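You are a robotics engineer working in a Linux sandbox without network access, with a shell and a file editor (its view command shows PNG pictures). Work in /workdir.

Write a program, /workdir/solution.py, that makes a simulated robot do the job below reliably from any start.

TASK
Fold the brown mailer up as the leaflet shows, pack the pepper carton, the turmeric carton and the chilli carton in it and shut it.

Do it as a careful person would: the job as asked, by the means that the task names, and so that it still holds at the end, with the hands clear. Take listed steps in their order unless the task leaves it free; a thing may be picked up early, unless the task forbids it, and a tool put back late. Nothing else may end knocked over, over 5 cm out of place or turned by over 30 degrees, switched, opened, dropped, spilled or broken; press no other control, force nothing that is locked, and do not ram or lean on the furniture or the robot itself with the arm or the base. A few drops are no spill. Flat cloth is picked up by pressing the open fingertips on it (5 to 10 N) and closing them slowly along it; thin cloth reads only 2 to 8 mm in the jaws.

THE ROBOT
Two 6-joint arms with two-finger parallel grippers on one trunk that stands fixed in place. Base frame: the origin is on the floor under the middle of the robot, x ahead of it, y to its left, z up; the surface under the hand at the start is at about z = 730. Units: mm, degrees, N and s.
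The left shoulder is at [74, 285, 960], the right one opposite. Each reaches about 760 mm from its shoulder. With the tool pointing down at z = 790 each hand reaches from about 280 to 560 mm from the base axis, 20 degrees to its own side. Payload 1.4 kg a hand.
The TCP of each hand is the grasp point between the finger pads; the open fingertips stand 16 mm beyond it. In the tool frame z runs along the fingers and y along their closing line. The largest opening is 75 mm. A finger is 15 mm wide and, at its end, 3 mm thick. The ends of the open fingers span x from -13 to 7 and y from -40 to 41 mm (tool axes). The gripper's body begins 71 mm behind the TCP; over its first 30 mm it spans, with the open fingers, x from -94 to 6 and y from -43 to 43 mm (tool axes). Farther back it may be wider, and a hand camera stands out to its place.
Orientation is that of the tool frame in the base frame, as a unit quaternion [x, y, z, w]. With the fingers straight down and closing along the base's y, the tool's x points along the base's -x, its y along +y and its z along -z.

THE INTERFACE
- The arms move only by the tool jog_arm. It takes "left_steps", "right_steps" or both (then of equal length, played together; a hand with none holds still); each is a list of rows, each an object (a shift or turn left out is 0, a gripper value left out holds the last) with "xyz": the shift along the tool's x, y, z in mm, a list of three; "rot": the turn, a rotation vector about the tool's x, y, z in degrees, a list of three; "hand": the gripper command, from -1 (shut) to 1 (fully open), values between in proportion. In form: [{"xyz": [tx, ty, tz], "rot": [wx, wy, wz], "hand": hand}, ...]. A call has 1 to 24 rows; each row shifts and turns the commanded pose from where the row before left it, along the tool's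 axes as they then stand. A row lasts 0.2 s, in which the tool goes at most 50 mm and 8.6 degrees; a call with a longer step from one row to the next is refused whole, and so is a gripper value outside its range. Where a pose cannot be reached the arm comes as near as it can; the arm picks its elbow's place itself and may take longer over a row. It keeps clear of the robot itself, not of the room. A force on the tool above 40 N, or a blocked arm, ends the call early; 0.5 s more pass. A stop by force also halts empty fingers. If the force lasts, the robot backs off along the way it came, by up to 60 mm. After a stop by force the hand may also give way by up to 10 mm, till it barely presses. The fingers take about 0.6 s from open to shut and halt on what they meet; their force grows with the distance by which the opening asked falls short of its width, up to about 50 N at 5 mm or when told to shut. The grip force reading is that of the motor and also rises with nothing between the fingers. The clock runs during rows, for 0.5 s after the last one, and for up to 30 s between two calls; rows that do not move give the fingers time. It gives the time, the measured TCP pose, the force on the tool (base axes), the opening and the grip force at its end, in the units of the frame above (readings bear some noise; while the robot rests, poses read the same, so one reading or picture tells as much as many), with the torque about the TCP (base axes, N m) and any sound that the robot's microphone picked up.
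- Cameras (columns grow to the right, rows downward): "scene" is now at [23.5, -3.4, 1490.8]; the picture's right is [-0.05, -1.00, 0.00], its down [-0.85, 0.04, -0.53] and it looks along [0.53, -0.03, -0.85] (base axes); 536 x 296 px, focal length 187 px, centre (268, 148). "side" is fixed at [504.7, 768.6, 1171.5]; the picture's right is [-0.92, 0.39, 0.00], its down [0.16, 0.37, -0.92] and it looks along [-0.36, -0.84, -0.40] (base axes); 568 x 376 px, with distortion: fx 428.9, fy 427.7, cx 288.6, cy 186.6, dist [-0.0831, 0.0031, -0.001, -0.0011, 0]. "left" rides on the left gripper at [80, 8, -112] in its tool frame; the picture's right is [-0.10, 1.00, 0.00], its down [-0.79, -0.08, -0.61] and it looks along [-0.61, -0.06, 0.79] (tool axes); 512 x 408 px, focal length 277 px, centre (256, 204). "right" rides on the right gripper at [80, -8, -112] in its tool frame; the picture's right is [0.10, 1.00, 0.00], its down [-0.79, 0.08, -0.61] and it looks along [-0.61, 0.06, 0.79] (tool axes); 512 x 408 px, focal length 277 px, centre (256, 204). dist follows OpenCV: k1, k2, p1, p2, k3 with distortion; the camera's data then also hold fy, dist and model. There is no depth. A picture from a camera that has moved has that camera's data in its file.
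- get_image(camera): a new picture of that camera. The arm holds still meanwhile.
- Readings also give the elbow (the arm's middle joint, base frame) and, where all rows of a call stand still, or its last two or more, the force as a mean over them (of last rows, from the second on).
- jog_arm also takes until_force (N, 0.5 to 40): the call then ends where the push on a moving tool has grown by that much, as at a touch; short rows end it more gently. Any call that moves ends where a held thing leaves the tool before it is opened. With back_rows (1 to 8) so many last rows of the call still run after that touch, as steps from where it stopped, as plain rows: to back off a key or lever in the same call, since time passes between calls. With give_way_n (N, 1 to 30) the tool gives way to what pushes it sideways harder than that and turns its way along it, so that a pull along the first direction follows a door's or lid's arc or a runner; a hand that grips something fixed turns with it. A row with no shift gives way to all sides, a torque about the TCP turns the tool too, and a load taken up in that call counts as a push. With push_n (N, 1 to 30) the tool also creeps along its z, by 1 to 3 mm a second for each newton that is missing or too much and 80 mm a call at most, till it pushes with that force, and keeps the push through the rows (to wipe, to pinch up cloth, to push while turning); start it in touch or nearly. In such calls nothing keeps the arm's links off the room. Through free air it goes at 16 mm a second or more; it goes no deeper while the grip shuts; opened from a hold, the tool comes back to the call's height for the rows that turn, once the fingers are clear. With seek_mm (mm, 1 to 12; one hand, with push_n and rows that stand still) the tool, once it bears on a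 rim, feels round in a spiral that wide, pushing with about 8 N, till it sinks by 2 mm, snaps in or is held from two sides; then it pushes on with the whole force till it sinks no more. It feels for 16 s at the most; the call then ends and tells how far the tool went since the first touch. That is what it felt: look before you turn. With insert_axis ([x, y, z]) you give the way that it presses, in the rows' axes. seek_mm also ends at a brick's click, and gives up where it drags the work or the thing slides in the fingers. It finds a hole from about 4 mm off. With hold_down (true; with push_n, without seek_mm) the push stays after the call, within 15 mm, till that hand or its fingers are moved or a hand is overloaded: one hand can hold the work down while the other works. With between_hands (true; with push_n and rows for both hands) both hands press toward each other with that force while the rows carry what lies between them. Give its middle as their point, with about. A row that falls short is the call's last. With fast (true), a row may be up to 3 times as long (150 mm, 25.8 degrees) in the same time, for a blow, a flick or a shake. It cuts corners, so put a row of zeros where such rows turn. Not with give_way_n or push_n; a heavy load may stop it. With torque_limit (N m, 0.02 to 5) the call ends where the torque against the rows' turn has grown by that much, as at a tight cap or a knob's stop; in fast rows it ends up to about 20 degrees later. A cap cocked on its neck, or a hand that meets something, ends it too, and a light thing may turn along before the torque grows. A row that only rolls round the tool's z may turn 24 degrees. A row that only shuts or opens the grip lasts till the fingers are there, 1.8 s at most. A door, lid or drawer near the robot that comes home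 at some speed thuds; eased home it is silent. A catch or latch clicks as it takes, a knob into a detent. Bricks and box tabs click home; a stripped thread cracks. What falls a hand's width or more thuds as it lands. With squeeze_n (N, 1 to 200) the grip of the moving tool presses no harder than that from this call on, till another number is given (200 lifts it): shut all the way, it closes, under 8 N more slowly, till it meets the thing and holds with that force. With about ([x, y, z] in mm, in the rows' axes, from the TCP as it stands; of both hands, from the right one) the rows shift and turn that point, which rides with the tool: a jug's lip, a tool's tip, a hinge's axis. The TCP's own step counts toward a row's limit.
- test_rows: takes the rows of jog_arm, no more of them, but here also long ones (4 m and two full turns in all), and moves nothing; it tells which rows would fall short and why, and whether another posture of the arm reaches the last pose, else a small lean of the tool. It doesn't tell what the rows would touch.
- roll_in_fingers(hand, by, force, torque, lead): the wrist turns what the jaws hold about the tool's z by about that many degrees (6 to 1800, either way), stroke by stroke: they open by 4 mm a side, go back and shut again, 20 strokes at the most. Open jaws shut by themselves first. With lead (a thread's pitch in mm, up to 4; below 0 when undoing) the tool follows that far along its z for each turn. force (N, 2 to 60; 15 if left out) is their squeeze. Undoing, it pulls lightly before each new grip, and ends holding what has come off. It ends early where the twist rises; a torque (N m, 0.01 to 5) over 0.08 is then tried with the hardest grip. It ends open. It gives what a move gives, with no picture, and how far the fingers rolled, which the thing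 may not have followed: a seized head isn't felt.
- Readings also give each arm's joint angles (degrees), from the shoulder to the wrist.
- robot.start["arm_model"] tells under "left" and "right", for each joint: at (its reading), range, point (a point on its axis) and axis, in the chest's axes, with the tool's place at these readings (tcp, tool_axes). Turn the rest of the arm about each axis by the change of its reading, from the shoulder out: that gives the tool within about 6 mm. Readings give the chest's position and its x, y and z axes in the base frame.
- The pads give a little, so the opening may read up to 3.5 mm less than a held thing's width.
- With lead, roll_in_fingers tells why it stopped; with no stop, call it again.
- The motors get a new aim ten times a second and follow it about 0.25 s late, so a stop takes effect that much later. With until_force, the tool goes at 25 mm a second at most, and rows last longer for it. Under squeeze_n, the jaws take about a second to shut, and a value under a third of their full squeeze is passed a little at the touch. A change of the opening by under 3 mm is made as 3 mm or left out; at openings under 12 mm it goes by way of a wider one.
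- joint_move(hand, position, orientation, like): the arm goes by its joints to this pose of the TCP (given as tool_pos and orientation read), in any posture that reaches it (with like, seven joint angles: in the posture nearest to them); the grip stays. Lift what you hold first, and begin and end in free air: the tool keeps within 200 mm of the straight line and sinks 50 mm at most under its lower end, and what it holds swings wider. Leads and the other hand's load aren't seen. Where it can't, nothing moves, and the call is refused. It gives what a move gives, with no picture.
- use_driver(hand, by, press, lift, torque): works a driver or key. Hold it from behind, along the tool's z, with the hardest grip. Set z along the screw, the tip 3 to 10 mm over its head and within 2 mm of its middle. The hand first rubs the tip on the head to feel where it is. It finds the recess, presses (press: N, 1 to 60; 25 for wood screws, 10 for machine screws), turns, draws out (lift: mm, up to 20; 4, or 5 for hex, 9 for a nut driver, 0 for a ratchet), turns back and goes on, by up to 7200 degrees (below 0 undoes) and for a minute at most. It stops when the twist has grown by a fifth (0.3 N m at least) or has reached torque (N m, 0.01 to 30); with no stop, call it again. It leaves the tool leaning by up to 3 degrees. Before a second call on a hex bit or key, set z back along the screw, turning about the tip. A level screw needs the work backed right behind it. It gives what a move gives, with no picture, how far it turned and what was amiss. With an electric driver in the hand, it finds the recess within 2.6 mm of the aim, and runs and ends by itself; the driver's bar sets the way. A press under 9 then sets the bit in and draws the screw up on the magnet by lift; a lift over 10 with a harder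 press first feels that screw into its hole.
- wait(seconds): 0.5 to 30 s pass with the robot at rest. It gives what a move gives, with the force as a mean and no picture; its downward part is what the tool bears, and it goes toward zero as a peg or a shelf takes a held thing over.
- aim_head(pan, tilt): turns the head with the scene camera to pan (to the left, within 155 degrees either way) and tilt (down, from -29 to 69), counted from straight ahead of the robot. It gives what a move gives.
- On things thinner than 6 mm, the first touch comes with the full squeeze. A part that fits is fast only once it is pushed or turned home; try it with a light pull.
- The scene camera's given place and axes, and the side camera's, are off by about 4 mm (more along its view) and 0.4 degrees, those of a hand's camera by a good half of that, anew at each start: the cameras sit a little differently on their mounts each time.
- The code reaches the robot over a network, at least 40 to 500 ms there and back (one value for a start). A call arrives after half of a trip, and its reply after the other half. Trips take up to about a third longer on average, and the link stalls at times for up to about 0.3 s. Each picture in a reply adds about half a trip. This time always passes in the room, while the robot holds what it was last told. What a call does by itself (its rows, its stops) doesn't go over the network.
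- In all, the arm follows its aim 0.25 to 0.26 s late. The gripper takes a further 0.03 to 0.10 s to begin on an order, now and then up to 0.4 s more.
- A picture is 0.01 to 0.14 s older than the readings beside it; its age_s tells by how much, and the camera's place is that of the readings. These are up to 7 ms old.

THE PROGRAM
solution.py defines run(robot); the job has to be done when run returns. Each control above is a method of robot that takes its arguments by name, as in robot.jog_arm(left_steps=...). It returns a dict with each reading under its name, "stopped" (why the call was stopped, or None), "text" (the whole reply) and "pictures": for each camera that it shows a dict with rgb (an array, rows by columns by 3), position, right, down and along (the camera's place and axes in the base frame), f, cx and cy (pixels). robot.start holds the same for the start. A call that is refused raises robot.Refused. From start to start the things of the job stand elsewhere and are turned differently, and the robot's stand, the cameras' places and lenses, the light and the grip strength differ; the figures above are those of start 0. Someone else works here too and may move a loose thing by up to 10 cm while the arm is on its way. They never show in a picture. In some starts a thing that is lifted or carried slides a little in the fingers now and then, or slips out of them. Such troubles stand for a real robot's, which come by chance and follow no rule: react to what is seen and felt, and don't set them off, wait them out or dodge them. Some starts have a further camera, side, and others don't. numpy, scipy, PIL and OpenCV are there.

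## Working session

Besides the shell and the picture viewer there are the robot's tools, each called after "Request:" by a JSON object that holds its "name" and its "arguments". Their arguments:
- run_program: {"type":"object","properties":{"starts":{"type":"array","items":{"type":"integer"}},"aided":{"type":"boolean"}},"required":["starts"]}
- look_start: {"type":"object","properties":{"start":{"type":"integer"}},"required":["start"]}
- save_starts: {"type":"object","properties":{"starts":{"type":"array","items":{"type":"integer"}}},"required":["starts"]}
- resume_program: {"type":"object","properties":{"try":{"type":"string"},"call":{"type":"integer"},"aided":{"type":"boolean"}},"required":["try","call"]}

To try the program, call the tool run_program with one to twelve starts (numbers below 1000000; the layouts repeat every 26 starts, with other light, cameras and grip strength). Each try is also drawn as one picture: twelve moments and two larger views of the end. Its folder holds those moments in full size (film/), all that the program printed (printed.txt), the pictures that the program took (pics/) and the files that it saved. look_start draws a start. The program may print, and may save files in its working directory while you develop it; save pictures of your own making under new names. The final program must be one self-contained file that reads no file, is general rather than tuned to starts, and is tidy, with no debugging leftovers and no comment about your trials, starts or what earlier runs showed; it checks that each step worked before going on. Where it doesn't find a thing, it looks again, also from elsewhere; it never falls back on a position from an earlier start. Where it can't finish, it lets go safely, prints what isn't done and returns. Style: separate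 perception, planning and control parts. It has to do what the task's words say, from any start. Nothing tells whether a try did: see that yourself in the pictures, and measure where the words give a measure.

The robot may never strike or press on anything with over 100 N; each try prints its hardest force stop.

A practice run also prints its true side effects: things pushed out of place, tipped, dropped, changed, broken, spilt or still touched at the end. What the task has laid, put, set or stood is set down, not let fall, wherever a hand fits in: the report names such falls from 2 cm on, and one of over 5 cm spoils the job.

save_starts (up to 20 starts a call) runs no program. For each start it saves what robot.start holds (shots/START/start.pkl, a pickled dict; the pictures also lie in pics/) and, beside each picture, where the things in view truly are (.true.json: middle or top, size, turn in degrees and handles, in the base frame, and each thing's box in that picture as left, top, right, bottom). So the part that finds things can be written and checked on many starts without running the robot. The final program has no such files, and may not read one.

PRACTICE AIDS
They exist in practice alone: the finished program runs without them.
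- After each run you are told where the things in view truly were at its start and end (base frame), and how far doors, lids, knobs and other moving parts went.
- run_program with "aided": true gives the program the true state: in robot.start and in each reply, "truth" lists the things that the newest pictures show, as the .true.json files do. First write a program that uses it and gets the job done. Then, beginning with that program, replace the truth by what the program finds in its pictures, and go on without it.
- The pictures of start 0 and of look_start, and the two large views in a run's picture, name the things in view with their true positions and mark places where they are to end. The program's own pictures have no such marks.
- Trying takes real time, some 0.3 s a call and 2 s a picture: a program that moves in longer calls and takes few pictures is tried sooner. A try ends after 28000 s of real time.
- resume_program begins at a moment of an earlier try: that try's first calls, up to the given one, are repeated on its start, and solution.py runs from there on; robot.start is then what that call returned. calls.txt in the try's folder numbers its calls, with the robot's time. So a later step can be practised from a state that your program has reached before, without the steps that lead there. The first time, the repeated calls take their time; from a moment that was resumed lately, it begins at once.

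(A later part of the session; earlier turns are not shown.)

Request:
{"name": "run_program", "arguments": {"starts": [57,58,59,62,72,74,54,76,70,60,65,66], "aided": true}}

```text
start 57: the program ran to its end; ended at 614 s after 331 calls; force stops 0; side effects: none; picture: runs/053_start57/film.png
truly, at the start (base frame, mm): brown mailer middle [441.0, 36.0, 741.0], turned -25.0 degrees; pepper carton middle [313.0, 301.0, 748.0], turned -17.0 degrees; brown mailer inside top [442.0, 40.0, 742.0], turned -25.0 degrees; turmeric carton middle [615.0, -208.0, 748.0], turned -98.0 degrees; chilli carton middle [750.0, -226.0, 748.0], turned 1.0 degrees; brown mailer left back ear middle [377.0, 143.0, 741.0], turned to 0.0 degrees (shut 90.0, open 0.0); brown mailer left lid wing middle [414.0, 207.0, 741.0], turned to 0.0 degrees (shut 90.0, open 0.0); brown mailer left wall top middle [313.0, 96.0, 741.0], turned to -0.0 degrees (shut 90.0, open 0.0); brown mailer left outer wall middle [339.0, 84.0, 741.0], turned to 0.0 degrees (shut 90.0, open 0.0); brown mailer left inner wall middle [288.0, 107.0, 741.0], turned to -0.0 degrees (shut 90.0, open 0.0); brown mailer back wall middle [471.0, 101.0, 741.0], turned to -0.0 degrees (shut 90.0, open 0.0); brown mailer lid middle [501.0, 165.0, 741.0], turned to -0.0 degrees (shut 90.0, open 0.0); brown mailer left front ear middle [317.0, 16.0, 741.0], turned to -0.0 degrees (shut 90.0, open 0.0); brown mailer tuck flap middle [530.0, 227.0, 741.0], turned to -0.0 degrees (shut 90.0, open 0.0); brown mailer front wall middle [410.0, -29.0, 741.0], turned to 0.0 degrees (shut 90.0, open 0.0); sample parcel work board middle [520.0, 53.0, 735.0], turned -45.0 degrees
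truly, at the end (base frame, mm): brown mailer middle [396.0, 47.0, 741.0], turned -92.0 degrees; pepper carton middle [404.0, 94.0, 750.0], turned -90.0 degrees; brown mailer inside top [400.0, 47.0, 742.0], turned -92.0 degrees; turmeric carton middle [408.0, 52.0, 750.0], turned -93.0 degrees; chilli carton middle [404.0, 4.0, 750.0], turned -97.0 degrees; brown mailer left wall top middle [400.0, 131.0, 793.0], turned to 90.6 degrees (shut 90.0, open 0.0); brown mailer right wall top middle [393.0, -36.0, 793.0], turned to 87.0 degrees (shut 90.0, open 0.0); brown mailer left front ear middle [373.0, 132.0, 766.0], turned to 89.4 degrees (shut 90.0, open 0.0); brown mailer left lid wing middle [398.0, 124.0, 774.0], turned to 92.8 degrees (shut 90.0, open 0.0); brown mailer right front ear middle [366.0, -35.0, 766.0], turned to 89.4 degrees (shut 90.0, open 0.0); brown mailer right lid wing middle [392.0, -26.0, 774.0], turned to 103.3 degrees (shut 90.0, open 0.0); brown mailer left outer wall middle [400.0, 133.0, 767.0], turned to 89.5 degrees (shut 90.0, open 0.0); brown mailer left inner wall middle [399.0, 128.0, 768.0], turned to 88.6 degrees (shut 90.0, open 0.0); brown mailer right inner wall middle [393.0, -34.0, 768.0], turned to 92.2 degrees (shut 90.0, open 0.0); brown mailer right outer wall middle [393.0, -39.0, 767.0], turned to 89.5 degrees (shut 90.0, open 0.0); brown mailer lid middle [396.0, 47.0, 793.0], turned to 89.1 degrees (shut 90.0, open 0.0)
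truly, parts that move: brown mailer left back ear turns from 90 (shut) to 0 (open) degrees: 0 at the start, -36.7 to 172 on the way, 89.4 at the end; brown mailer left lid wing turns from 90 (shut) to 0 (open) degrees: 0 at the start, -12.9 to 172 on the way, 92.8 at the end; brown mailer left wall top turns from 90 (shut) to 0 (open) degrees: -0 at the start, -0.9 to 103.4 on the way, 90.6 at the end; brown mailer left outer wall turns from 90 (shut) to 0 (open) degrees: 0 at the start, -0.1 to 90.5 on the way, 89.5 at the end; brown mailer left inner wall turns from 90 (shut) to 0 (open) degrees: -0 at the start, -0 to 111.7 on the way, 88.6 at the end; brown mailer back wall turns from 90 (shut) to 0 (open) degrees: -0 at the start, -0.1 to 155.3 on the way, 91.5 at the end; brown mailer lid turns from 90 (shut) to 0 (open) degrees: -0 at the start, -19.1 to 89.7 on the way, 89.1 at the end; brown mailer left front ear turns from 90 (shut) to 0 (open) degrees: -0 at the start, -1.9 to 172 on the way, 89.4 at the end
#0 0s looking for the blank
#11 13s folding the front wall up
#82 124s lifting the lid
#101 163s folding the back wall up
#111 192s folding the ears in
#126 222s folding the ears in
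#133 236s folding the ears in
#149 267s folding the ears in
#156 280s rolling the side walls in
#189 342s rolling the side walls in
#212 386s packing the pepper carton
#229 417s packing the turmeric carton
#247 451s packing the chilli carton
#282 514s pushing the cartons together
#289 526s shutting the lid
{'bearL': 89, 'wingL': 93, 'topL': 91, 'outerL': 90, 'innerL': 89, 'back': 92, 'lid': 89, 'fearL': 89, 'tuck': 90, 'front': 89, 'fearR': 89, 'outerR': 90, 'topR': 87, 'innerR': 92, 'bearR': 89, 'wingR': 103}
ALL DONE 610.0

start 58: the program ran to its end; ended at 702 s after 333 calls; force stops 0; side effects: none; picture: runs/053_start58/film.png
truly, at the start (base frame, mm): brown mailer middle [472.0, 5.0, 741.0], turned -45.0 degrees; pepper carton middle [269.0, 75.0, 748.0], turned -117.0 degrees; brown mailer inside top [474.0, 8.0, 742.0], turned -45.0 degrees; turmeric carton middle [670.0, -270.0, 748.0], turned 139.0 degrees; chilli carton middle [755.0, -199.0, 748.0], turned -151.0 degrees; brown mailer left inner wall middle [353.0, 124.0, 741.0], turned to -0.0 degrees (shut 90.0, open 0.0); brown mailer left wall top middle [372.0, 104.0, 741.0], turned to -0.0 degrees (shut 90.0, open 0.0); brown mailer left front ear middle [349.0, 28.0, 741.0], turned to -0.0 degrees (shut 90.0, open 0.0); brown mailer left outer wall middle [392.0, 84.0, 741.0], turned to 0.0 degrees (shut 90.0, open 0.0); brown mailer left back ear middle [448.0, 127.0, 741.0], turned to 0.0 degrees (shut 90.0, open 0.0); brown mailer front wall middle [421.0, -46.0, 741.0], turned to 0.0 degrees (shut 90.0, open 0.0); brown mailer right front ear middle [495.0, -118.0, 741.0], turned to -0.0 degrees (shut 90.0, open 0.0); brown mailer back wall middle [523.0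, 56.0, 741.0], turned to -0.0 degrees (shut 90.0, open 0.0); sample parcel work board middle [520.0, 53.0, 735.0], turned -45.0 degrees; brown mailer left lid wing middle [505.0, 175.0, 741.0], turned to 0.0 degrees (shut 90.0, open 0.0); brown mailer lid middle [573.0, 106.0, 741.0], turned to -0.0 degrees (shut 90.0, open 0.0)
truly, at the end (base frame, mm): brown mailer middle [400.0, 45.0, 741.0], turned -92.0 degrees; pepper carton middle [414.0, 86.0, 750.0], turned -90.0 degrees; brown mailer inside top [404.0, 45.0, 742.0], turned -92.0 degrees; turmeric carton middle [412.0, 47.0, 750.0], turned 89.0 degrees; chilli carton middle [405.0, 0.0, 750.0], turned 88.0 degrees; brown mailer right wall top middle [397.0, -39.0, 793.0], turned to 85.1 degrees (shut 90.0, open 0.0); brown mailer left wall top middle [404.0, 129.0, 793.0], turned to 90.1 degrees (shut 90.0, open 0.0); brown mailer right lid wing middle [396.0, -28.0, 775.0], turned to 103.3 degrees (shut 90.0, open 0.0); brown mailer right front ear middle [370.0, -37.0, 766.0], turned to 89.4 degrees (shut 90.0, open 0.0); brown mailer left lid wing middle [402.0, 121.0, 774.0], turned to 93.8 degrees (shut 90.0, open 0.0); brown mailer left front ear middle [377.0, 130.0, 766.0], turned to 89.4 degrees (shut 90.0, open 0.0); brown mailer right inner wall middle [397.0, -36.0, 768.0], turned to 94.1 degrees (shut 90.0, open 0.0); brown mailer right outer wall middle [397.0, -41.0, 767.0], turned to 89.5 degrees (shut 90.0, open 0.0); brown mailer lid middle [400.0, 45.0, 793.0], turned to 88.5 degrees (shut 90.0, open 0.0); brown mailer left inner wall middle [404.0, 126.0, 768.0], turned to 89.1 degrees (shut 90.0, open 0.0); brown mailer left outer wall middle [404.0, 131.0, 767.0], turned to 89.5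 degrees (shut 90.0, open 0.0)
truly, parts that move: brown mailer left inner wall turns from 90 (shut) to 0 (open) degrees: -0 at the start, -0 to 111.2 on the way, 89.1 at the end; brown mailer left wall top turns from 90 (shut) to 0 (open) degrees: -0 at the start, -0.8 to 101.3 on the way, 90.1 at the end; brown mailer left front ear turns from 90 (shut) to 0 (open) degrees: -0 at the start, -6.3 to 172 on the way, 89.4 at the end; brown mailer left outer wall turns from 90 (shut) to 0 (open) degrees: 0 at the start, 0 to 90.5 on the way, 89.5 at the end; brown mailer left back ear turns from 90 (shut) to 0 (open) degrees: 0 at the start, -38.1 to 172 on the way, 89.4 at the end; brown mailer front wall turns from 90 (shut) to 0 (open) degrees: 0 at the start, 0 to 146.6 on the way, 89 at the end; brown mailer right front ear turns from 90 (shut) to 0 (open) degrees: -0 at the start, -16.2 to 172 on the way, 89.4 at the end; brown mailer back wall turns from 90 (shut) to 0 (open) degrees: -0 at the start, -0 to 155.6 on the way, 91.5 at the end
#0 0s looking for the blank
#11 16s folding the front wall up
#76 136s lifting the lid
#95 180s folding the back wall up
#105 210s folding the ears in
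#120 245s folding the ears in
#127 260s folding the ears in
#143 295s folding the ears in
#150 311s rolling the side walls in
#175 368s rolling the side walls in
#198 417s packing the pepper carton
#224 466s packing the turmeric carton
#247 516s packing the chilli carton
#284 590s pushing the cartons together
#291 603s shutting the lid
{'innerL': 89, 'topL': 90, 'fearL': 89, 'outerL': 90, 'bearL': 89, 'front': 89, 'fearR': 89, 'back': 92, 'wingL': 94, 'lid': 88, 'outerR': 90, 'topR': 85, 'innerR': 94, 'bearR': 89, 'tuck': 91, 'wingR': 103}
ALL DONE 698.2

start 59: the program ran to its end; ended at 569 s after 318 calls; force stops 0; side effects: none; picture: runs/053_start59/film.png
truly, at the start (base frame, mm): brown mailer middle [401.0, -66.0, 741.0], turned -45.0 degrees; pepper carton middle [216.0, 95.0, 748.0], turned 106.0 degrees; brown mailer inside top [404.0, -63.0, 742.0], turned -45.0 degrees; turmeric carton middle [538.0, -317.0, 748.0], turned 133.0 degrees; chilli carton middle [593.0, -133.0, 748.0], turned 123.0 degrees; brown mailer left wall top middle [302.0, 33.0, 741.0], turned to -0.0 degrees (shut 90.0, open 0.0); brown mailer left inner wall middle [282.0, 53.0, 741.0], turned to -0.0 degrees (shut 90.0, open 0.0); brown mailer left outer wall middle [322.0, 13.0, 741.0], turned to 0.0 degrees (shut 90.0, open 0.0); brown mailer left back ear middle [378.0, 57.0, 741.0], turned to 0.0 degrees (shut 90.0, open 0.0); brown mailer left lid wing middle [434.0, 104.0, 741.0], turned to 0.0 degrees (shut 90.0, open 0.0); brown mailer left front ear middle [278.0, -43.0, 741.0], turned to -0.0 degrees (shut 90.0, open 0.0); brown mailer back wall middle [452.0, -15.0, 741.0], turned to -0.0 degrees (shut 90.0, open 0.0); sample parcel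 work board middle [449.0, -18.0, 735.0], turned -45.0 degrees; brown mailer lid middle [502.0, 35.0, 741.0], turned to -0.0 degrees (shut 90.0, open 0.0); brown mailer right front ear middle [424.0, -188.0, 741.0], turned to -0.0 degrees (shut 90.0, open 0.0); brown mailer front wall middle [350.0, -116.0, 741.0], turned to 0.0 degrees (shut 90.0, open 0.0)
truly, at the end (base frame, mm): brown mailer middle [381.0, -29.0, 741.0], turned -91.0 degrees; pepper carton middle [393.0, 11.0, 750.0], turned 90.0 degrees; brown mailer inside top [385.0, -29.0, 742.0], turned -91.0 degrees; turmeric carton middle [390.0, -28.0, 750.0], turned 90.0 degrees; chilli carton middle [387.0, -76.0, 750.0], turned 88.0 degrees; brown mailer right wall top middle [379.0, -113.0, 793.0], turned to 86.8 degrees (shut 90.0, open 0.0); brown mailer left wall top middle [383.0, 55.0, 793.0], turned to 88.5 degrees (shut 90.0, open 0.0); brown mailer right lid wing middle [378.0, -102.0, 775.0], turned to 103.3 degrees (shut 90.0, open 0.0); brown mailer right front ear middle [352.0, -112.0, 766.0], turned to 89.4 degrees (shut 90.0, open 0.0); brown mailer left front ear middle [357.0, 55.0, 766.0], turned to 89.4 degrees (shut 90.0, open 0.0); brown mailer left lid wing middle [382.0, 48.0, 774.0], turned to 92.3 degrees (shut 90.0, open 0.0); brown mailer right inner wall middle [379.0, -110.0, 768.0], turned to 92.4 degrees (shut 90.0, open 0.0); brown mailer right outer wall middle [379.0, -115.0, 767.0], turned to 89.5 degrees (shut 90.0, open 0.0); brown mailer left inner wall middle [383.0, 52.0, 768.0], turned to 90.7 degrees (shut 90.0, open 0.0); brown mailer left outer wall middle [383.0, 57.0, 767.0], turned to 89.5 degrees (shut 90.0, open 0.0); brown mailer lid middle [381.0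, -29.0, 793.0], turned to 88.5 degrees (shut 90.0, open 0.0)
truly, parts that move: brown mailer left wall top turns from 90 (shut) to 0 (open) degrees: -0 at the start, -1.1 to 100.5 on the way, 88.5 at the end; brown mailer left inner wall turns from 90 (shut) to 0 (open) degrees: -0 at the start, -0 to 113 on the way, 90.7 at the end; brown mailer left outer wall turns from 90 (shut) to 0 (open) degrees: 0 at the start, -0.1 to 90.5 on the way, 89.5 at the end; brown mailer left back ear turns from 90 (shut) to 0 (open) degrees: 0 at the start, -36.1 to 172 on the way, 89.4 at the end; brown mailer left lid wing turns from 90 (shut) to 0 (open) degrees: 0 at the start, -9.3 to 172 on the way, 92.3 at the end; brown mailer left front ear turns from 90 (shut) to 0 (open) degrees: -0 at the start, -7.9 to 172 on the way, 89.4 at the end; brown mailer back wall turns from 90 (shut) to 0 (open) degrees: -0 at the start, -0 to 155.3 on the way, 91.5 at the end; brown mailer lid turns from 90 (shut) to 0 (open) degrees: -0 at the start, -17.3 to 89.2 on the way, 88.5 at the end
#0 0s looking for the blank
#11 13s folding the front wall up
#85 121s lifting the lid
#104 161s folding the back wall up
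#114 188s folding the ears in
#129 218s folding the ears in
#136 231s folding the ears in
#152 261s folding the ears in
#159 274s rolling the side walls in
#184 325s rolling the side walls in
#208 369s packing the pepper carton
#234 413s packing the turmeric carton
#251 443s packing the chilli carton
#268 474s pushing the cartons together
#275 485s shutting the lid
{'topL': 88, 'innerL': 91, 'outerL': 90, 'bearL': 89, 'wingL': 92, 'fearL': 89, 'back': 92, 'lid': 88, 'fearR': 89, 'front': 89, 'innerR': 92, 'topR': 87, 'outerR': 90, 'bearR': 89, 'wingR': 103, 'tuck': 91}
ALL DONE 567.1

start 62: the program ran to its end; ended at 628 s after 357 calls; force stops 0; side effects: none; picture: runs/053_start62/film.png
truly, at the start (base frame, mm): brown mailer middle [400.0, 29.0, 741.0], turned -171.0 degrees; pepper carton middle [184.0, 120.0, 748.0], turned -130.0 degrees; brown mailer inside top [400.0, 25.0, 742.0], turned -171.0 degrees; turmeric carton middle [544.0, -255.0, 748.0], turned 122.0 degrees; chilli carton middle [629.0, -329.0, 748.0], turned 107.0 degrees; brown mailer right front ear middle [287.0, 83.0, 741.0], turned to -0.0 degrees (shut 90.0, open 0.0); brown mailer front wall middle [389.0, 100.0, 741.0], turned to 0.0 degrees (shut 90.0, open 0.0); brown mailer right outer wall middle [289.0, 12.0, 741.0], turned to 0.0 degrees (shut 90.0, open 0.0); brown mailer right wall top middle [261.0, 8.0, 741.0], turned to -0.0 degrees (shut 90.0, open 0.0); brown mailer right inner wall middle [234.0, 4.0, 741.0], turned to -0.0 degrees (shut 90.0, open 0.0); brown mailer right back ear middle [308.0, -56.0, 741.0], turned to 0.0 degrees (shut 90.0, open 0.0); brown mailer back wall middle [410.0, -42.0, 741.0], turned to -0.0 degrees (shut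 90.0, open 0.0); brown mailer left front ear middle [491.0, 114.0, 741.0], turned to -0.0 degrees (shut 90.0, open 0.0); sample parcel work board middle [449.0, -18.0, 735.0], turned -45.0 degrees; brown mailer left outer wall middle [510.0, 46.0, 741.0], turned to 0.0 degrees (shut 90.0, open 0.0); brown mailer left wall top middle [538.0, 50.0, 741.0], turned to -0.0 degrees (shut 90.0, open 0.0)
truly, at the end (base frame, mm): brown mailer middle [373.0, -22.0, 741.0], turned -93.0 degrees; pepper carton middle [386.0, 22.0, 750.0], turned -92.0 degrees; brown mailer inside top [377.0, -22.0, 742.0], turned -93.0 degrees; turmeric carton middle [381.0, -19.0, 750.0], turned 85.0 degrees; chilli carton middle [376.0, -62.0, 750.0], turned 85.0 degrees; brown mailer right wall top middle [369.0, -105.0, 793.0], turned to 88.3 degrees (shut 90.0, open 0.0); brown mailer left wall top middle [377.0, 62.0, 793.0], turned to 88.5 degrees (shut 90.0, open 0.0); brown mailer right lid wing middle [368.0, -95.0, 775.0], turned to 103.3 degrees (shut 90.0, open 0.0); brown mailer left front ear middle [350.0, 63.0, 766.0], turned to 89.4 degrees (shut 90.0, open 0.0); brown mailer right front ear middle [342.0, -104.0, 766.0], turned to 89.4 degrees (shut 90.0, open 0.0); brown mailer left lid wing middle [375.0, 55.0, 774.0], turned to 92.0 degrees (shut 90.0, open 0.0); brown mailer right inner wall middle [369.0, -102.0, 768.0], turned to 90.9 degrees (shut 90.0, open 0.0); brown mailer right outer wall middle [368.0, -108.0, 767.0], turned to 89.5 degrees (shut 90.0, open 0.0); brown mailer left inner wall middle [377.0, 59.0, 768.0], turned to 90.7 degrees (shut 90.0, open 0.0); brown mailer left outer wall middle [377.0, 64.0, 767.0], turned to 89.5 degrees (shut 90.0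, open 0.0); brown mailer lid middle [373.0, -22.0, 793.0], turned to 88.4 degrees (shut 90.0, open 0.0)
truly, parts that move: brown mailer right front ear turns from 90 (shut) to 0 (open) degrees: -0 at the start, -16.9 to 172 on the way, 89.4 at the end; brown mailer front wall turns from 90 (shut) to 0 (open) degrees: 0 at the start, 0 to 146.9 on the way, 89.1 at the end; brown mailer right outer wall turns from 90 (shut) to 0 (open) degrees: 0 at the start, 0 to 90.5 on the way, 89.5 at the end; brown mailer right wall top turns from 90 (shut) to 0 (open) degrees: -0 at the start, -0 to 101.2 on the way, 88.3 at the end; brown mailer right inner wall turns from 90 (shut) to 0 (open) degrees: -0 at the start, -0 to 112.9 on the way, 90.9 at the end; brown mailer right back ear turns from 90 (shut) to 0 (open) degrees: 0 at the start, -42 to 167.6 on the way, 89.4 at the end; brown mailer back wall turns from 90 (shut) to 0 (open) degrees: -0 at the start, -0.1 to 156.5 on the way, 91.5 at the end; brown mailer left front ear turns from 90 (shut) to 0 (open) degrees: -0 at the start, -5.4 to 172 on the way, 89.4 at the end
#0 0s looking for the blank
#11 12s folding the front wall up
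#76 108s lifting the lid
#95 146s folding the back wall up
#105 172s folding the ears in
#120 203s folding the ears in
#127 216s folding the ears in
#143 244s folding the ears in
#150 257s rolling the side walls in
#174 305s rolling the side walls in
#196 344s packing the pepper carton
While packing the pepper carton: left hand out of reach, approached as far as the arm can.
#222 389s packing the pepper carton
While packing the pepper carton: no free way (16 mm short).
#234 411s packing the pepper carton
#273 472s packing the turmeric carton
#290 502s packing the chilli carton
#307 532s pushing the cartons together
#314 543s shutting the lid
{'fearR': 89, 'front': 89, 'outerR': 90, 'topR': 88, 'innerR': 91, 'bearR': 89, 'back': 92, 'fearL': 89, 'outerL': 90, 'topL': 88, 'tuck': 91, 'wingR': 103, 'lid': 88, 'wingL': 92, 'bearL': 89, 'innerL': 91}
ALL DONE 626.0

start 72: the program ran to its end; ended at 540 s after 314 calls; force stops 0; side effects: none; picture: runs/053_start72/film.png
truly, at the start (base frame, mm): brown mailer middle [453.0, 17.0, 741.0], turned -45.0 degrees; pepper carton middle [248.0, 286.0, 748.0], turned -171.0 degrees; brown mailer inside top [456.0, 20.0, 742.0], turned -45.0 degrees; turmeric carton middle [707.0, -219.0, 748.0], turned -176.0 degrees; chilli carton middle [738.0, -125.0, 748.0], turned -68.0 degrees; brown mailer left inner wall middle [334.0, 136.0, 741.0], turned to -0.0 degrees (shut 90.0, open 0.0); brown mailer left wall top middle [354.0, 116.0, 741.0], turned to -0.0 degrees (shut 90.0, open 0.0); brown mailer left outer wall middle [374.0, 96.0, 741.0], turned to 0.0 degrees (shut 90.0, open 0.0); brown mailer left back ear middle [430.0, 140.0, 741.0], turned to 0.0 degrees (shut 90.0, open 0.0);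 brown mailer left front ear middle [330.0, 40.0, 741.0], turned to -0.0 degrees (shut 90.0, open 0.0); brown mailer left lid wing middle [486.0, 187.0, 741.0], turned to 0.0 degrees (shut 90.0, open 0.0); brown mailer back wall middle [504.0, 68.0, 741.0], turned to -0.0 degrees (shut 90.0, open 0.0); sample parcel work board middle [501.0, 65.0, 735.0], turned -45.0 degrees; brown mailer front wall middle [402.0, -34.0, 741.0], turned to 0.0 degrees (shut 90.0, open 0.0); brown mailer lid middle [554.0, 118.0, 741.0], turned to -0.0 degrees (shut 90.0, open 0.0); brown mailer tuck flap middle [602.0, 166.0, 741.0], turned to -0.0 degrees (shut 90.0, open 0.0)
truly, at the end (base frame, mm): brown mailer middle [401.0, 38.0, 741.0], turned -92.0 degrees; pepper carton middle [413.0, 78.0, 750.0], turned 89.0 degrees; brown mailer inside top [405.0, 38.0, 742.0], turned -92.0 degrees; turmeric carton middle [414.0, 37.0, 750.0], turned 89.0 degrees; chilli carton middle [407.0, -8.0, 750.0], turned -92.0 degrees; brown mailer right wall top middle [398.0, -45.0, 793.0], turned to 92.8 degrees (shut 90.0, open 0.0); brown mailer left wall top middle [405.0, 122.0, 793.0], turned to 87.8 degrees (shut 90.0, open 0.0); brown mailer right lid wing middle [397.0, -35.0, 775.0], turned to 103.3 degrees (shut 90.0, open 0.0); brown mailer right front ear middle [371.0, -44.0, 766.0], turned to 89.4 degrees (shut 90.0, open 0.0); brown mailer left front ear middle [378.0, 123.0, 766.0], turned to 89.4 degrees (shut 90.0, open 0.0); brown mailer left lid wing middle [403.0, 115.0, 774.0], turned to 91.8 degrees (shut 90.0, open 0.0); brown mailer right outer wall middle [398.0, -48.0, 767.0], turned to 89.5 degrees (shut 90.0, open 0.0); brown mailer right inner wall middle [398.0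, -42.0, 767.0], turned to 86.4 degrees (shut 90.0, open 0.0); brown mailer left inner wall middle [405.0, 119.0, 768.0], turned to 91.4 degrees (shut 90.0, open 0.0); brown mailer left outer wall middle [405.0, 124.0, 767.0], turned to 89.5 degrees (shut 90.0, open 0.0); brown mailer lid middle [401.0, 38.0, 793.0], turned to 88.2 degrees (shut 90.0, open 0.0)
truly, parts that move: brown mailer left inner wall turns from 90 (shut) to 0 (open) degrees: -0 at the start, -0 to 113.8 on the way, 91.4 at the end; brown mailer left wall top turns from 90 (shut) to 0 (open) degrees: -0 at the start, -0.9 to 100.6 on the way, 87.8 at the end; brown mailer left outer wall turns from 90 (shut) to 0 (open) degrees: 0 at the start, -0.1 to 90.5 on the way, 89.5 at the end; brown mailer left back ear turns from 90 (shut) to 0 (open) degrees: 0 at the start, -39.2 to 169.8 on the way, 89.4 at the end; brown mailer left front ear turns from 90 (shut) to 0 (open) degrees: -0 at the start, -0.2 to 172 on the way, 89.4 at the end; brown mailer left lid wing turns from 90 (shut) to 0 (open) degrees: 0 at the start, -9.8 to 172 on the way, 91.8 at the end; brown mailer back wall turns from 90 (shut) to 0 (open) degrees: -0 at the start, -0 to 155.9 on the way, 91.5 at the end; brown mailer front wall turns from 90 (shut) to 0 (open) degrees: 0 at the start, 0 to 144.6 on the way, 89 at the end
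#0 0s looking for the blank
#11 12s folding the front wall up
#66 87s lifting the lid
#85 126s folding the back wall up
#95 153s folding the ears in
#110 182s folding the ears in
#117 194s folding the ears in
#133 223s folding the ears in
#140 236s rolling the side walls in
#165 282s rolling the side walls in
#188 322s packing the pepper carton
#205 353s packing the turmeric carton
#240 407s packing the chilli carton
#266 449s pushing the cartons together
#273 461s shutting the lid
{'innerL': 91, 'topL': 88, 'outerL': 90, 'bearL': 89, 'fearL': 89, 'wingL': 92, 'back': 92, 'front': 89, 'lid': 88, 'tuck': 91, 'fearR': 89, 'outerR': 90, 'topR': 93, 'bearR': 89, 'innerR': 86, 'wingR': 103}
ALL DONE 538.1

start 74: the program ran to its end; ended at 546 s after 304 calls; force stops 0; side effects: none; picture: runs/053_start74/film.png
truly, at the start (base frame, mm): brown mailer middle [472.0, 5.0, 741.0], turned -45.0 degrees; pepper carton middle [329.0, 289.0, 748.0], turned -161.0 degrees; brown mailer inside top [474.0, 8.0, 742.0], turned -45.0 degrees; turmeric carton middle [609.0, -233.0, 748.0], turned 159.0 degrees; chilli carton middle [763.0, -155.0, 748.0], turned -72.0 degrees; brown mailer left inner wall middle [353.0, 124.0, 741.0], turned to -0.0 degrees (shut 90.0, open 0.0); brown mailer left wall top middle [372.0, 104.0, 741.0], turned to -0.0 degrees (shut 90.0, open 0.0); brown mailer left outer wall middle [392.0, 84.0, 741.0], turned to 0.0 degrees (shut 90.0, open 0.0); brown mailer left front ear middle [349.0, 28.0, 741.0], turned to -0.0 degrees (shut 90.0, open 0.0); brown mailer left back ear middle [448.0, 128.0, 741.0], turned to 0.0 degrees (shut 90.0, open 0.0); brown mailer front wall middle [421.0, -46.0, 741.0], turned to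 0.0 degrees (shut 90.0, open 0.0); brown mailer left lid wing middle [505.0, 175.0, 741.0], turned to 0.0 degrees (shut 90.0, open 0.0); brown mailer right front ear middle [495.0, -117.0, 741.0], turned to -0.0 degrees (shut 90.0, open 0.0); brown mailer back wall middle [523.0, 56.0, 741.0], turned to -0.0 degrees (shut 90.0, open 0.0); sample parcel work board middle [520.0, 53.0, 735.0], turned -45.0 degrees; brown mailer lid middle [573.0, 106.0, 741.0], turned to -0.0 degrees (shut 90.0, open 0.0)
truly, at the end (base frame, mm): brown mailer middle [404.0, 43.0, 741.0], turned -92.0 degrees; pepper carton middle [413.0, 84.0, 750.0], turned -93.0 degrees; brown mailer inside top [408.0, 43.0, 742.0], turned -92.0 degrees; turmeric carton middle [413.0, 44.0, 750.0], turned 86.0 degrees; chilli carton middle [402.0, -3.0, 750.0], turned -95.0 degrees; brown mailer right wall top middle [401.0, -40.0, 793.0], turned to 88.5 degrees (shut 90.0, open 0.0); brown mailer left wall top middle [407.0, 127.0, 793.0], turned to 90.7 degrees (shut 90.0, open 0.0); brown mailer right lid wing middle [399.0, -30.0, 776.0], turned to 103.3 degrees (shut 90.0, open 0.0); brown mailer right front ear middle [374.0, -39.0, 766.0], turned to 89.4 degrees (shut 90.0, open 0.0); brown mailer left lid wing middle [405.0, 120.0, 776.0], turned to 92.7 degrees (shut 90.0, open 0.0); brown mailer left front ear middle [380.0, 128.0, 766.0], turned to 89.4 degrees (shut 90.0, open 0.0); brown mailer right inner wall middle [401.0, -38.0, 768.0], turned to 90.7 degrees (shut 90.0, open 0.0); brown mailer right outer wall middle [401.0, -43.0, 767.0], turned to 89.5 degrees (shut 90.0, open 0.0); brown mailer lid middle [404.0, 43.0, 795.0], turned to 86.6 degrees (shut 90.0, open 0.0);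 brown mailer left outer wall middle [407.0, 129.0, 767.0], turned to 89.5 degrees (shut 90.0, open 0.0); brown mailer left inner wall middle [407.0, 124.0, 768.0], turned to 88.5 degrees (shut 90.0, open 0.0)
truly, parts that move: brown mailer left inner wall turns from 90 (shut) to 0 (open) degrees: -0 at the start, -0 to 107.5 on the way, 88.5 at the end; brown mailer left wall top turns from 90 (shut) to 0 (open) degrees: -0 at the start, -0.8 to 100.6 on the way, 90.7 at the end; brown mailer left outer wall turns from 90 (shut) to 0 (open) degrees: 0 at the start, -0.1 to 90.5 on the way, 89.5 at the end; brown mailer left front ear turns from 90 (shut) to 0 (open) degrees: -0 at the start, -1.4 to 172 on the way, 89.4 at the end; brown mailer left back ear turns from 90 (shut) to 0 (open) degrees: 0 at the start, -35.9 to 167.4 on the way, 89.4 at the end; brown mailer front wall turns from 90 (shut) to 0 (open) degrees: 0 at the start, 0 to 145 on the way, 89 at the end; brown mailer left lid wing turns from 90 (shut) to 0 (open) degrees: 0 at the start, -5.6 to 172 on the way, 92.7 at the end; brown mailer right front ear turns from 90 (shut) to 0 (open) degrees: -0 at the start, -12.7 to 172 on the way, 89.4 at the end
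#0 0s looking for the blank
#11 12s folding the front wall up
#75 104s lifting the lid
#94 143s folding the back wall up
#104 170s folding the ears in
#119 200s folding the ears in
#126 213s folding the ears in
#142 243s folding the ears in
#149 256s rolling the side walls in
#173 304s rolling the side walls in
#195 344s packing the pepper carton
#212 374s packing the turmeric carton
#229 404s packing the chilli carton
#255 450s pushing the cartons together
#262 462s shutting the lid
{'innerL': 88, 'topL': 91, 'outerL': 90, 'fearL': 89, 'bearL': 89, 'front': 89, 'wingL': 93, 'fearR': 89, 'back': 92, 'lid': 87, 'outerR': 90, 'topR': 88, 'innerR': 91, 'bearR': 89, 'wingR': 103, 'tuck': 93}
ALL DONE 544.0

start 54: the program ran to its end; ended at 601 s after 323 calls; force stops 0; side effects: none; picture: runs/053_start54/film.png
truly, at the start (base frame, mm): brown mailer middle [472.0, -66.0, 741.0], turned -45.0 degrees; pepper carton middle [385.0, 172.0, 748.0], turned -72.0 degrees; brown mailer inside top [474.0, -63.0, 742.0], turned -45.0 degrees; turmeric carton middle [704.0, -135.0, 748.0], turned -22.0 degrees; chilli carton middle [714.0, -325.0, 748.0], turned -17.0 degrees; brown mailer left inner wall middle [353.0, 53.0, 741.0], turned to -0.0 degrees (shut 90.0, open 0.0); brown mailer left wall top middle [372.0, 33.0, 741.0], turned to -0.0 degrees (shut 90.0, open 0.0); brown mailer left outer wall middle [392.0, 13.0, 741.0], turned to 0.0 degrees (shut 90.0, open 0.0); brown mailer left front ear middle [349.0, -43.0, 741.0], turned to -0.0 degrees (shut 90.0, open 0.0); brown mailer left back ear middle [448.0, 57.0, 741.0], turned to 0.0 degrees (shut 90.0, open 0.0); brown mailer front wall middle [421.0, -116.0, 741.0], turned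 to 0.0 degrees (shut 90.0, open 0.0); brown mailer right front ear middle [495.0, -188.0, 741.0], turned to -0.0 degrees (shut 90.0, open 0.0); brown mailer left lid wing middle [505.0, 104.0, 741.0], turned to 0.0 degrees (shut 90.0, open 0.0); brown mailer back wall middle [523.0, -15.0, 741.0], turned to -0.0 degrees (shut 90.0, open 0.0); sample parcel work board middle [520.0, -18.0, 735.0], turned -45.0 degrees; brown mailer right outer wall middle [551.0, -145.0, 741.0], turned to 0.0 degrees (shut 90.0, open 0.0)
truly, at the end (base frame, mm): brown mailer middle [386.0, 3.0, 741.0], turned -93.0 degrees; pepper carton middle [399.0, 48.0, 750.0], turned -92.0 degrees; brown mailer inside top [390.0, 3.0, 742.0], turned -93.0 degrees; turmeric carton middle [392.0, 7.0, 750.0], turned -93.0 degrees; chilli carton middle [393.0, -37.0, 750.0], turned -96.0 degrees; brown mailer right wall top middle [382.0, -80.0, 793.0], turned to 88.5 degrees (shut 90.0, open 0.0); brown mailer left wall top middle [389.0, 87.0, 793.0], turned to 90.0 degrees (shut 90.0, open 0.0); brown mailer left front ear middle [362.0, 88.0, 766.0], turned to 89.4 degrees (shut 90.0, open 0.0); brown mailer right front ear middle [355.0, -79.0, 766.0], turned to 89.4 degrees (shut 90.0, open 0.0); brown mailer right lid wing middle [382.0, -70.0, 774.0], turned to 103.3 degrees (shut 90.0, open 0.0); brown mailer left lid wing middle [388.0, 80.0, 773.0], turned to 92.4 degrees (shut 90.0, open 0.0); brown mailer right inner wall middle [382.0, -78.0, 768.0], turned to 90.7 degrees (shut 90.0, open 0.0); brown mailer right outer wall middle [382.0, -83.0, 767.0], turned to 89.5 degrees (shut 90.0, open 0.0); brown mailer left inner wall middle [389.0, 84.0, 768.0], turned to 89.2 degrees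 (shut 90.0, open 0.0); brown mailer left outer wall middle [389.0, 89.0, 767.0], turned to 89.5 degrees (shut 90.0, open 0.0); brown mailer lid middle [385.0, 3.0, 792.0], turned to 89.7 degrees (shut 90.0, open 0.0)
truly, parts that move: brown mailer left inner wall turns from 90 (shut) to 0 (open) degrees: -0 at the start, -0 to 111.5 on the way, 89.2 at the end; brown mailer left wall top turns from 90 (shut) to 0 (open) degrees: -0 at the start, -1.1 to 101.3 on the way, 90 at the end; brown mailer left outer wall turns from 90 (shut) to 0 (open) degrees: 0 at the start, -0.1 to 90.5 on the way, 89.5 at the end; brown mailer left front ear turns from 90 (shut) to 0 (open) degrees: -0 at the start, -4.3 to 172 on the way, 89.4 at the end; brown mailer left back ear turns from 90 (shut) to 0 (open) degrees: 0 at the start, -37.2 to 172 on the way, 89.4 at the end; brown mailer front wall turns from 90 (shut) to 0 (open) degrees: 0 at the start, 0 to 146.4 on the way, 89 at the end; brown mailer right front ear turns from 90 (shut) to 0 (open) degrees: -0 at the start, -14.9 to 172 on the way, 89.4 at the end; brown mailer left lid wing turns from 90 (shut) to 0 (open) degrees: 0 at the start, -13.1 to 172 on the way, 92.4 at the end
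#0 0s looking for the blank
#11 14s folding the front wall up
#75 110s lifting the lid
#94 150s folding the back wall up
#104 178s folding the ears in
#119 209s folding the ears in
#126 223s folding the ears in
#142 254s folding the ears in
#149 267s rolling the side walls in
#173 318s rolling the side walls in
#196 360s packing the pepper carton
#213 396s packing the turmeric carton
#239 440s packing the chilli carton
#274 502s pushing the cartons together
#281 514s shutting the lid
{'innerL': 89, 'topL': 90, 'outerL': 90, 'fearL': 89, 'bearL': 89, 'front': 89, 'fearR': 89, 'wingL': 92, 'back': 92, 'outerR': 90, 'topR': 88, 'lid': 90, 'innerR': 91, 'bearR': 89, 'wingR': 103, 'tuck': 90}
ALL DONE 597.2

start 76: the program ran to its end; ended at 698 s after 353 calls; force stops 0; side effects: none; picture: runs/053_start76/film.png
truly, at the start (base frame, mm): brown mailer middle [436.0, -30.0, 741.0], turned -45.0 degrees; pepper carton middle [238.0, 180.0, 748.0], turned -33.0 degrees; brown mailer inside top [439.0, -28.0, 742.0], turned -45.0 degrees; turmeric carton middle [572.0, -260.0, 748.0], turned 92.0 degrees; chilli carton middle [666.0, -293.0, 748.0], turned 81.0 degrees; brown mailer left inner wall middle [318.0, 88.0, 741.0], turned to -0.0 degrees (shut 90.0, open 0.0); brown mailer left wall top middle [337.0, 69.0, 741.0], turned to -0.0 degrees (shut 90.0, open 0.0); brown mailer left outer wall middle [357.0, 49.0, 741.0], turned to 0.0 degrees (shut 90.0, open 0.0); brown mailer left back ear middle [413.0, 92.0, 741.0], turned to 0.0 degrees (shut 90.0, open 0.0); brown mailer left front ear middle [314.0, -7.0, 741.0], turned to -0.0 degrees (shut 90.0, open 0.0); brown mailer left lid wing middle [470.0, 139.0, 741.0], turned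 to 0.0 degrees (shut 90.0, open 0.0); brown mailer back wall middle [487.0, 21.0, 741.0], turned to -0.0 degrees (shut 90.0, open 0.0); brown mailer front wall middle [386.0, -81.0, 741.0], turned to 0.0 degrees (shut 90.0, open 0.0); sample parcel work board middle [484.0, 18.0, 735.0], turned -45.0 degrees; brown mailer lid middle [537.0, 71.0, 741.0], turned to -0.0 degrees (shut 90.0, open 0.0); brown mailer right front ear middle [459.0, -153.0, 741.0], turned to -0.0 degrees (shut 90.0, open 0.0)
truly, at the end (base frame, mm): brown mailer middle [424.0, 38.0, 741.0], turned -86.0 degrees; pepper carton middle [420.0, 75.0, 750.0], turned -86.0 degrees; brown mailer inside top [428.0, 39.0, 742.0], turned -86.0 degrees; turmeric carton middle [437.0, 35.0, 750.0], turned 97.0 degrees; chilli carton middle [435.0, -12.0, 750.0], turned 94.0 degrees; brown mailer tuck flap middle [393.0, 36.0, 856.0], turned to 70.7 degrees (shut 90.0, open 0.0); brown mailer left lid wing middle [422.0, 115.0, 817.0], turned to 93.3 degrees (shut 90.0, open 0.0); brown mailer right lid wing middle [432.0, -34.0, 818.0], turned to 103.5 degrees (shut 90.0, open 0.0); brown mailer left wall top middle [419.0, 122.0, 793.0], turned to 93.7 degrees (shut 90.0, open 0.0); brown mailer right wall top middle [430.0, -45.0, 793.0], turned to 87.8 degrees (shut 90.0, open 0.0); brown mailer lid middle [442.0, 40.0, 828.0], turned to 37.9 degrees (shut 90.0, open 0.0); brown mailer left front ear middle [393.0, 120.0, 765.0], turned to 89.4 degrees (shut 90.0, open 0.0); brown mailer left outer wall middle [419.0, 124.0, 767.0], turned to 89.5 degrees (shut 90.0, open 0.0); brown mailer left inner wall middle [419.0, 119.0, 767.0], turned to 85.5 degrees (shut 90.0, open 0.0); brown mailer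 right front ear middle [403.0, -47.0, 765.0], turned to 89.4 degrees (shut 90.0, open 0.0); brown mailer left back ear middle [445.0, 124.0, 765.0], turned to 89.4 degrees (shut 90.0, open 0.0)
truly, parts that move: brown mailer left inner wall turns from 90 (shut) to 0 (open) degrees: -0 at the start, -0 to 104.6 on the way, 85.5 at the end; brown mailer left wall top turns from 90 (shut) to 0 (open) degrees: -0 at the start, -0.9 to 103.4 on the way, 93.7 at the end; brown mailer left outer wall turns from 90 (shut) to 0 (open) degrees: 0 at the start, -0.1 to 90.5 on the way, 89.5 at the end; brown mailer left back ear turns from 90 (shut) to 0 (open) degrees: 0 at the start, -34.9 to 171.9 on the way, 89.4 at the end; brown mailer left front ear turns from 90 (shut) to 0 (open) degrees: -0 at the start, -4.4 to 172 on the way, 89.4 at the end; brown mailer left lid wing turns from 90 (shut) to 0 (open) degrees: 0 at the start, -11 to 172 on the way, 93.3 at the end; brown mailer back wall turns from 90 (shut) to 0 (open) degrees: -0 at the start, -0 to 154.8 on the way, 90.4 at the end; brown mailer front wall turns from 90 (shut) to 0 (open) degrees: 0 at the start, 0 to 145.6 on the way, 89.8 at the end
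#0 0s looking for the blank
#11 15s folding the front wall up
#66 101s lifting the lid
#85 142s folding the back wall up
#95 170s folding the ears in
#110 202s folding the ears in
#117 216s folding the ears in
#133 248s folding the ears in
#140 262s rolling the side walls in
#165 314s rolling the side walls in
#188 359s packing the pepper carton
#210 402s packing the turmeric carton
#227 434s packing the chilli carton
#244 465s pushing the cartons together
#251 478s shutting the lid
#292 566s shutting the lid
While shutting the lid: stopped in row 1 (left hand): the held thing left the tool; the commanded pose is now the measured one.
#324 630s shutting the lid
While shutting the lid: the mailer is not where it was.
{'innerL': 86, 'topL': 94, 'outerL': 90, 'bearL': 89, 'fearL': 89, 'wingL': 93, 'back': 90, 'front': 90, 'lid': 38, 'fearR': 89, 'outerR': 90, 'topR': 88, 'bearR': 89, 'innerR': 91, 'wingR': 104, 'tuck': 71}
CRASH ensure:1829 < ensure:2405 < work:1851 < EXPERIMENT:2434 < run:2424 Failure('shutting the lid')

start 70: the program ran to its end; ended at 706 s after 324 calls; force stops 0; side effects: none; picture: runs/053_start70/film.png
truly, at the start (base frame, mm): brown mailer middle [499.0, -104.0, 741.0], turned -47.0 degrees; pepper carton middle [331.0, 228.0, 748.0], turned -5.0 degrees; brown mailer inside top [502.0, -101.0, 742.0], turned -47.0 degrees; turmeric carton middle [676.0, -260.0, 748.0], turned -31.0 degrees; chilli carton middle [768.0, -223.0, 748.0], turned 61.0 degrees; brown mailer left inner wall middle [385.0, 20.0, 741.0], turned to -0.0 degrees (shut 90.0, open 0.0); brown mailer left wall top middle [404.0, 0.0, 741.0], turned to -0.0 degrees (shut 90.0, open 0.0); brown mailer left outer wall middle [423.0, -21.0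, 741.0], turned to 0.0 degrees (shut 90.0, open 0.0); brown mailer front wall middle [446.0, -152.0, 741.0], turned to 0.0 degrees (shut 90.0, open 0.0); brown mailer left front ear middle [377.0, -75.0, 741.0], turned to -0.0 degrees (shut 90.0, open 0.0); brown mailer left back ear middle [481.0, 20.0, 741.0], turned to 0.0 degrees (shut 90.0, open 0.0); sample parcel work board middle [487.0, 8.0, 735.0], turned -45.0 degrees; brown mailer right front ear middle [517.0, -227.0, 741.0], turned to -0.0 degrees (shut 90.0, open 0.0); brown mailer left lid wing middle [539.0, 65.0, 741.0], turned to 0.0 degrees (shut 90.0, open 0.0); brown mailer right outer wall middle [574.0, -186.0, 741.0], turned to 0.0 degrees (shut 90.0, open 0.0); brown mailer back wall middle [552.0, -55.0, 741.0], turned to -0.0 degrees (shut 90.0, open 0.0)
truly, at the end (base frame, mm): brown mailer middle [388.0, 4.0, 741.0], turned -92.0 degrees; pepper carton middle [397.0, 43.0, 750.0], turned -89.0 degrees; brown mailer inside top [392.0, 4.0, 742.0], turned -92.0 degrees; turmeric carton middle [401.0, 4.0, 750.0], turned -89.0 degrees; chilli carton middle [393.0, -41.0, 750.0], turned 87.0 degrees; brown mailer right wall top middle [386.0, -80.0, 793.0], turned to 90.2 degrees (shut 90.0, open 0.0); brown mailer left wall top middle [391.0, 87.0, 793.0], turned to 90.4 degrees (shut 90.0, open 0.0); brown mailer right lid wing middle [385.0, -69.0, 775.0], turned to 103.3 degrees (shut 90.0, open 0.0); brown mailer right front ear middle [359.0, -79.0, 766.0], turned to 89.4 degrees (shut 90.0, open 0.0); brown mailer left lid wing middle [389.0, 80.0, 774.0], turned to 93.4 degrees (shut 90.0, open 0.0); brown mailer left front ear middle [364.0, 88.0, 766.0], turned to 89.4 degrees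 (shut 90.0, open 0.0); brown mailer right inner wall middle [386.0, -77.0, 768.0], turned to 89.0 degrees (shut 90.0, open 0.0); brown mailer right outer wall middle [386.0, -82.0, 767.0], turned to 89.5 degrees (shut 90.0, open 0.0); brown mailer lid middle [388.0, 4.0, 793.0], turned to 88.5 degrees (shut 90.0, open 0.0); brown mailer left inner wall middle [391.0, 85.0, 768.0], turned to 88.8 degrees (shut 90.0, open 0.0); brown mailer left outer wall middle [391.0, 90.0, 767.0], turned to 89.5 degrees (shut 90.0, open 0.0)
truly, parts that move: brown mailer left inner wall turns from 90 (shut) to 0 (open) degrees: -0 at the start, -0 to 101.6 on the way, 88.8 at the end; brown mailer left wall top turns from 90 (shut) to 0 (open) degrees: -0 at the start, -0.9 to 101.2 on the way, 90.4 at the end; brown mailer left outer wall turns from 90 (shut) to 0 (open) degrees: 0 at the start, -0.1 to 90.5 on the way, 89.5 at the end; brown mailer front wall turns from 90 (shut) to 0 (open) degrees: 0 at the start, 0 to 145.7 on the way, 89 at the end; brown mailer left front ear turns from 90 (shut) to 0 (open) degrees: -0 at the start, -5.1 to 172 on the way, 89.4 at the end; brown mailer left back ear turns from 90 (shut) to 0 (open) degrees: 0 at the start, -45.6 to 172 on the way, 89.4 at the end; brown mailer right front ear turns from 90 (shut) to 0 (open) degrees: -0 at the start, -14.1 to 172 on the way, 89.4 at the end; brown mailer left lid wing turns from 90 (shut) to 0 (open) degrees: 0 at the start, -6.8 to 172 on the way, 93.4 at the end
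#0 0s looking for the blank
#11 18s folding the front wall up
#75 137s lifting the lid
#94 184s folding the back wall up
#104 214s folding the ears in
#119 252s folding the ears in
#126 267s folding the ears in
#142 303s folding the ears in
#149 318s rolling the side walls in
#173 374s rolling the side walls in
#195 422s packing the pepper carton
#212 461s packing the turmeric carton
#238 515s packing the chilli carton
#274 592s pushing the cartons together
#281 605s shutting the lid
{'innerL': 89, 'topL': 90, 'outerL': 90, 'front': 89, 'fearL': 89, 'bearL': 89, 'fearR': 89, 'wingL': 93, 'outerR': 90, 'back': 92, 'topR': 90, 'lid': 88, 'innerR': 89, 'bearR': 89, 'wingR': 103, 'tuck': 91}
ALL DONE 701.6

start 60: the program ran to its end; ended at 708 s after 311 calls; force stops 0; side effects: none; picture: runs/053_start60/film.png
truly, at the start (base frame, mm): brown mailer middle [472.0, 5.0, 741.0], turned -45.0 degrees; pepper carton middle [339.0, 243.0, 748.0], turned -136.0 degrees; brown mailer inside top [474.0, 8.0, 742.0], turned -45.0 degrees; turmeric carton middle [743.0, -218.0, 748.0], turned 161.0 degrees; chilli carton middle [639.0, -236.0, 748.0], turned 69.0 degrees; brown mailer left inner wall middle [353.0, 124.0, 741.0], turned to -0.0 degrees (shut 90.0, open 0.0); brown mailer left front ear middle [349.0, 28.0, 741.0], turned to -0.0 degrees (shut 90.0, open 0.0); brown mailer left wall top middle [372.0, 104.0, 741.0], turned to -0.0 degrees (shut 90.0, open 0.0); brown mailer left outer wall middle [392.0, 84.0, 741.0], turned to 0.0 degrees (shut 90.0, open 0.0); brown mailer left back ear middle [448.0, 128.0, 741.0], turned to 0.0 degrees (shut 90.0, open 0.0); brown mailer front wall middle [421.0, -46.0, 741.0], turned to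 0.0 degrees (shut 90.0, open 0.0); brown mailer left lid wing middle [505.0, 175.0, 741.0], turned to 0.0 degrees (shut 90.0, open 0.0); brown mailer back wall middle [523.0, 56.0, 741.0], turned to -0.0 degrees (shut 90.0, open 0.0); sample parcel work board middle [520.0, 53.0, 735.0], turned -45.0 degrees; brown mailer right front ear middle [495.0, -117.0, 741.0], turned to -0.0 degrees (shut 90.0, open 0.0); brown mailer lid middle [573.0, 106.0, 741.0], turned to -0.0 degrees (shut 90.0, open 0.0)
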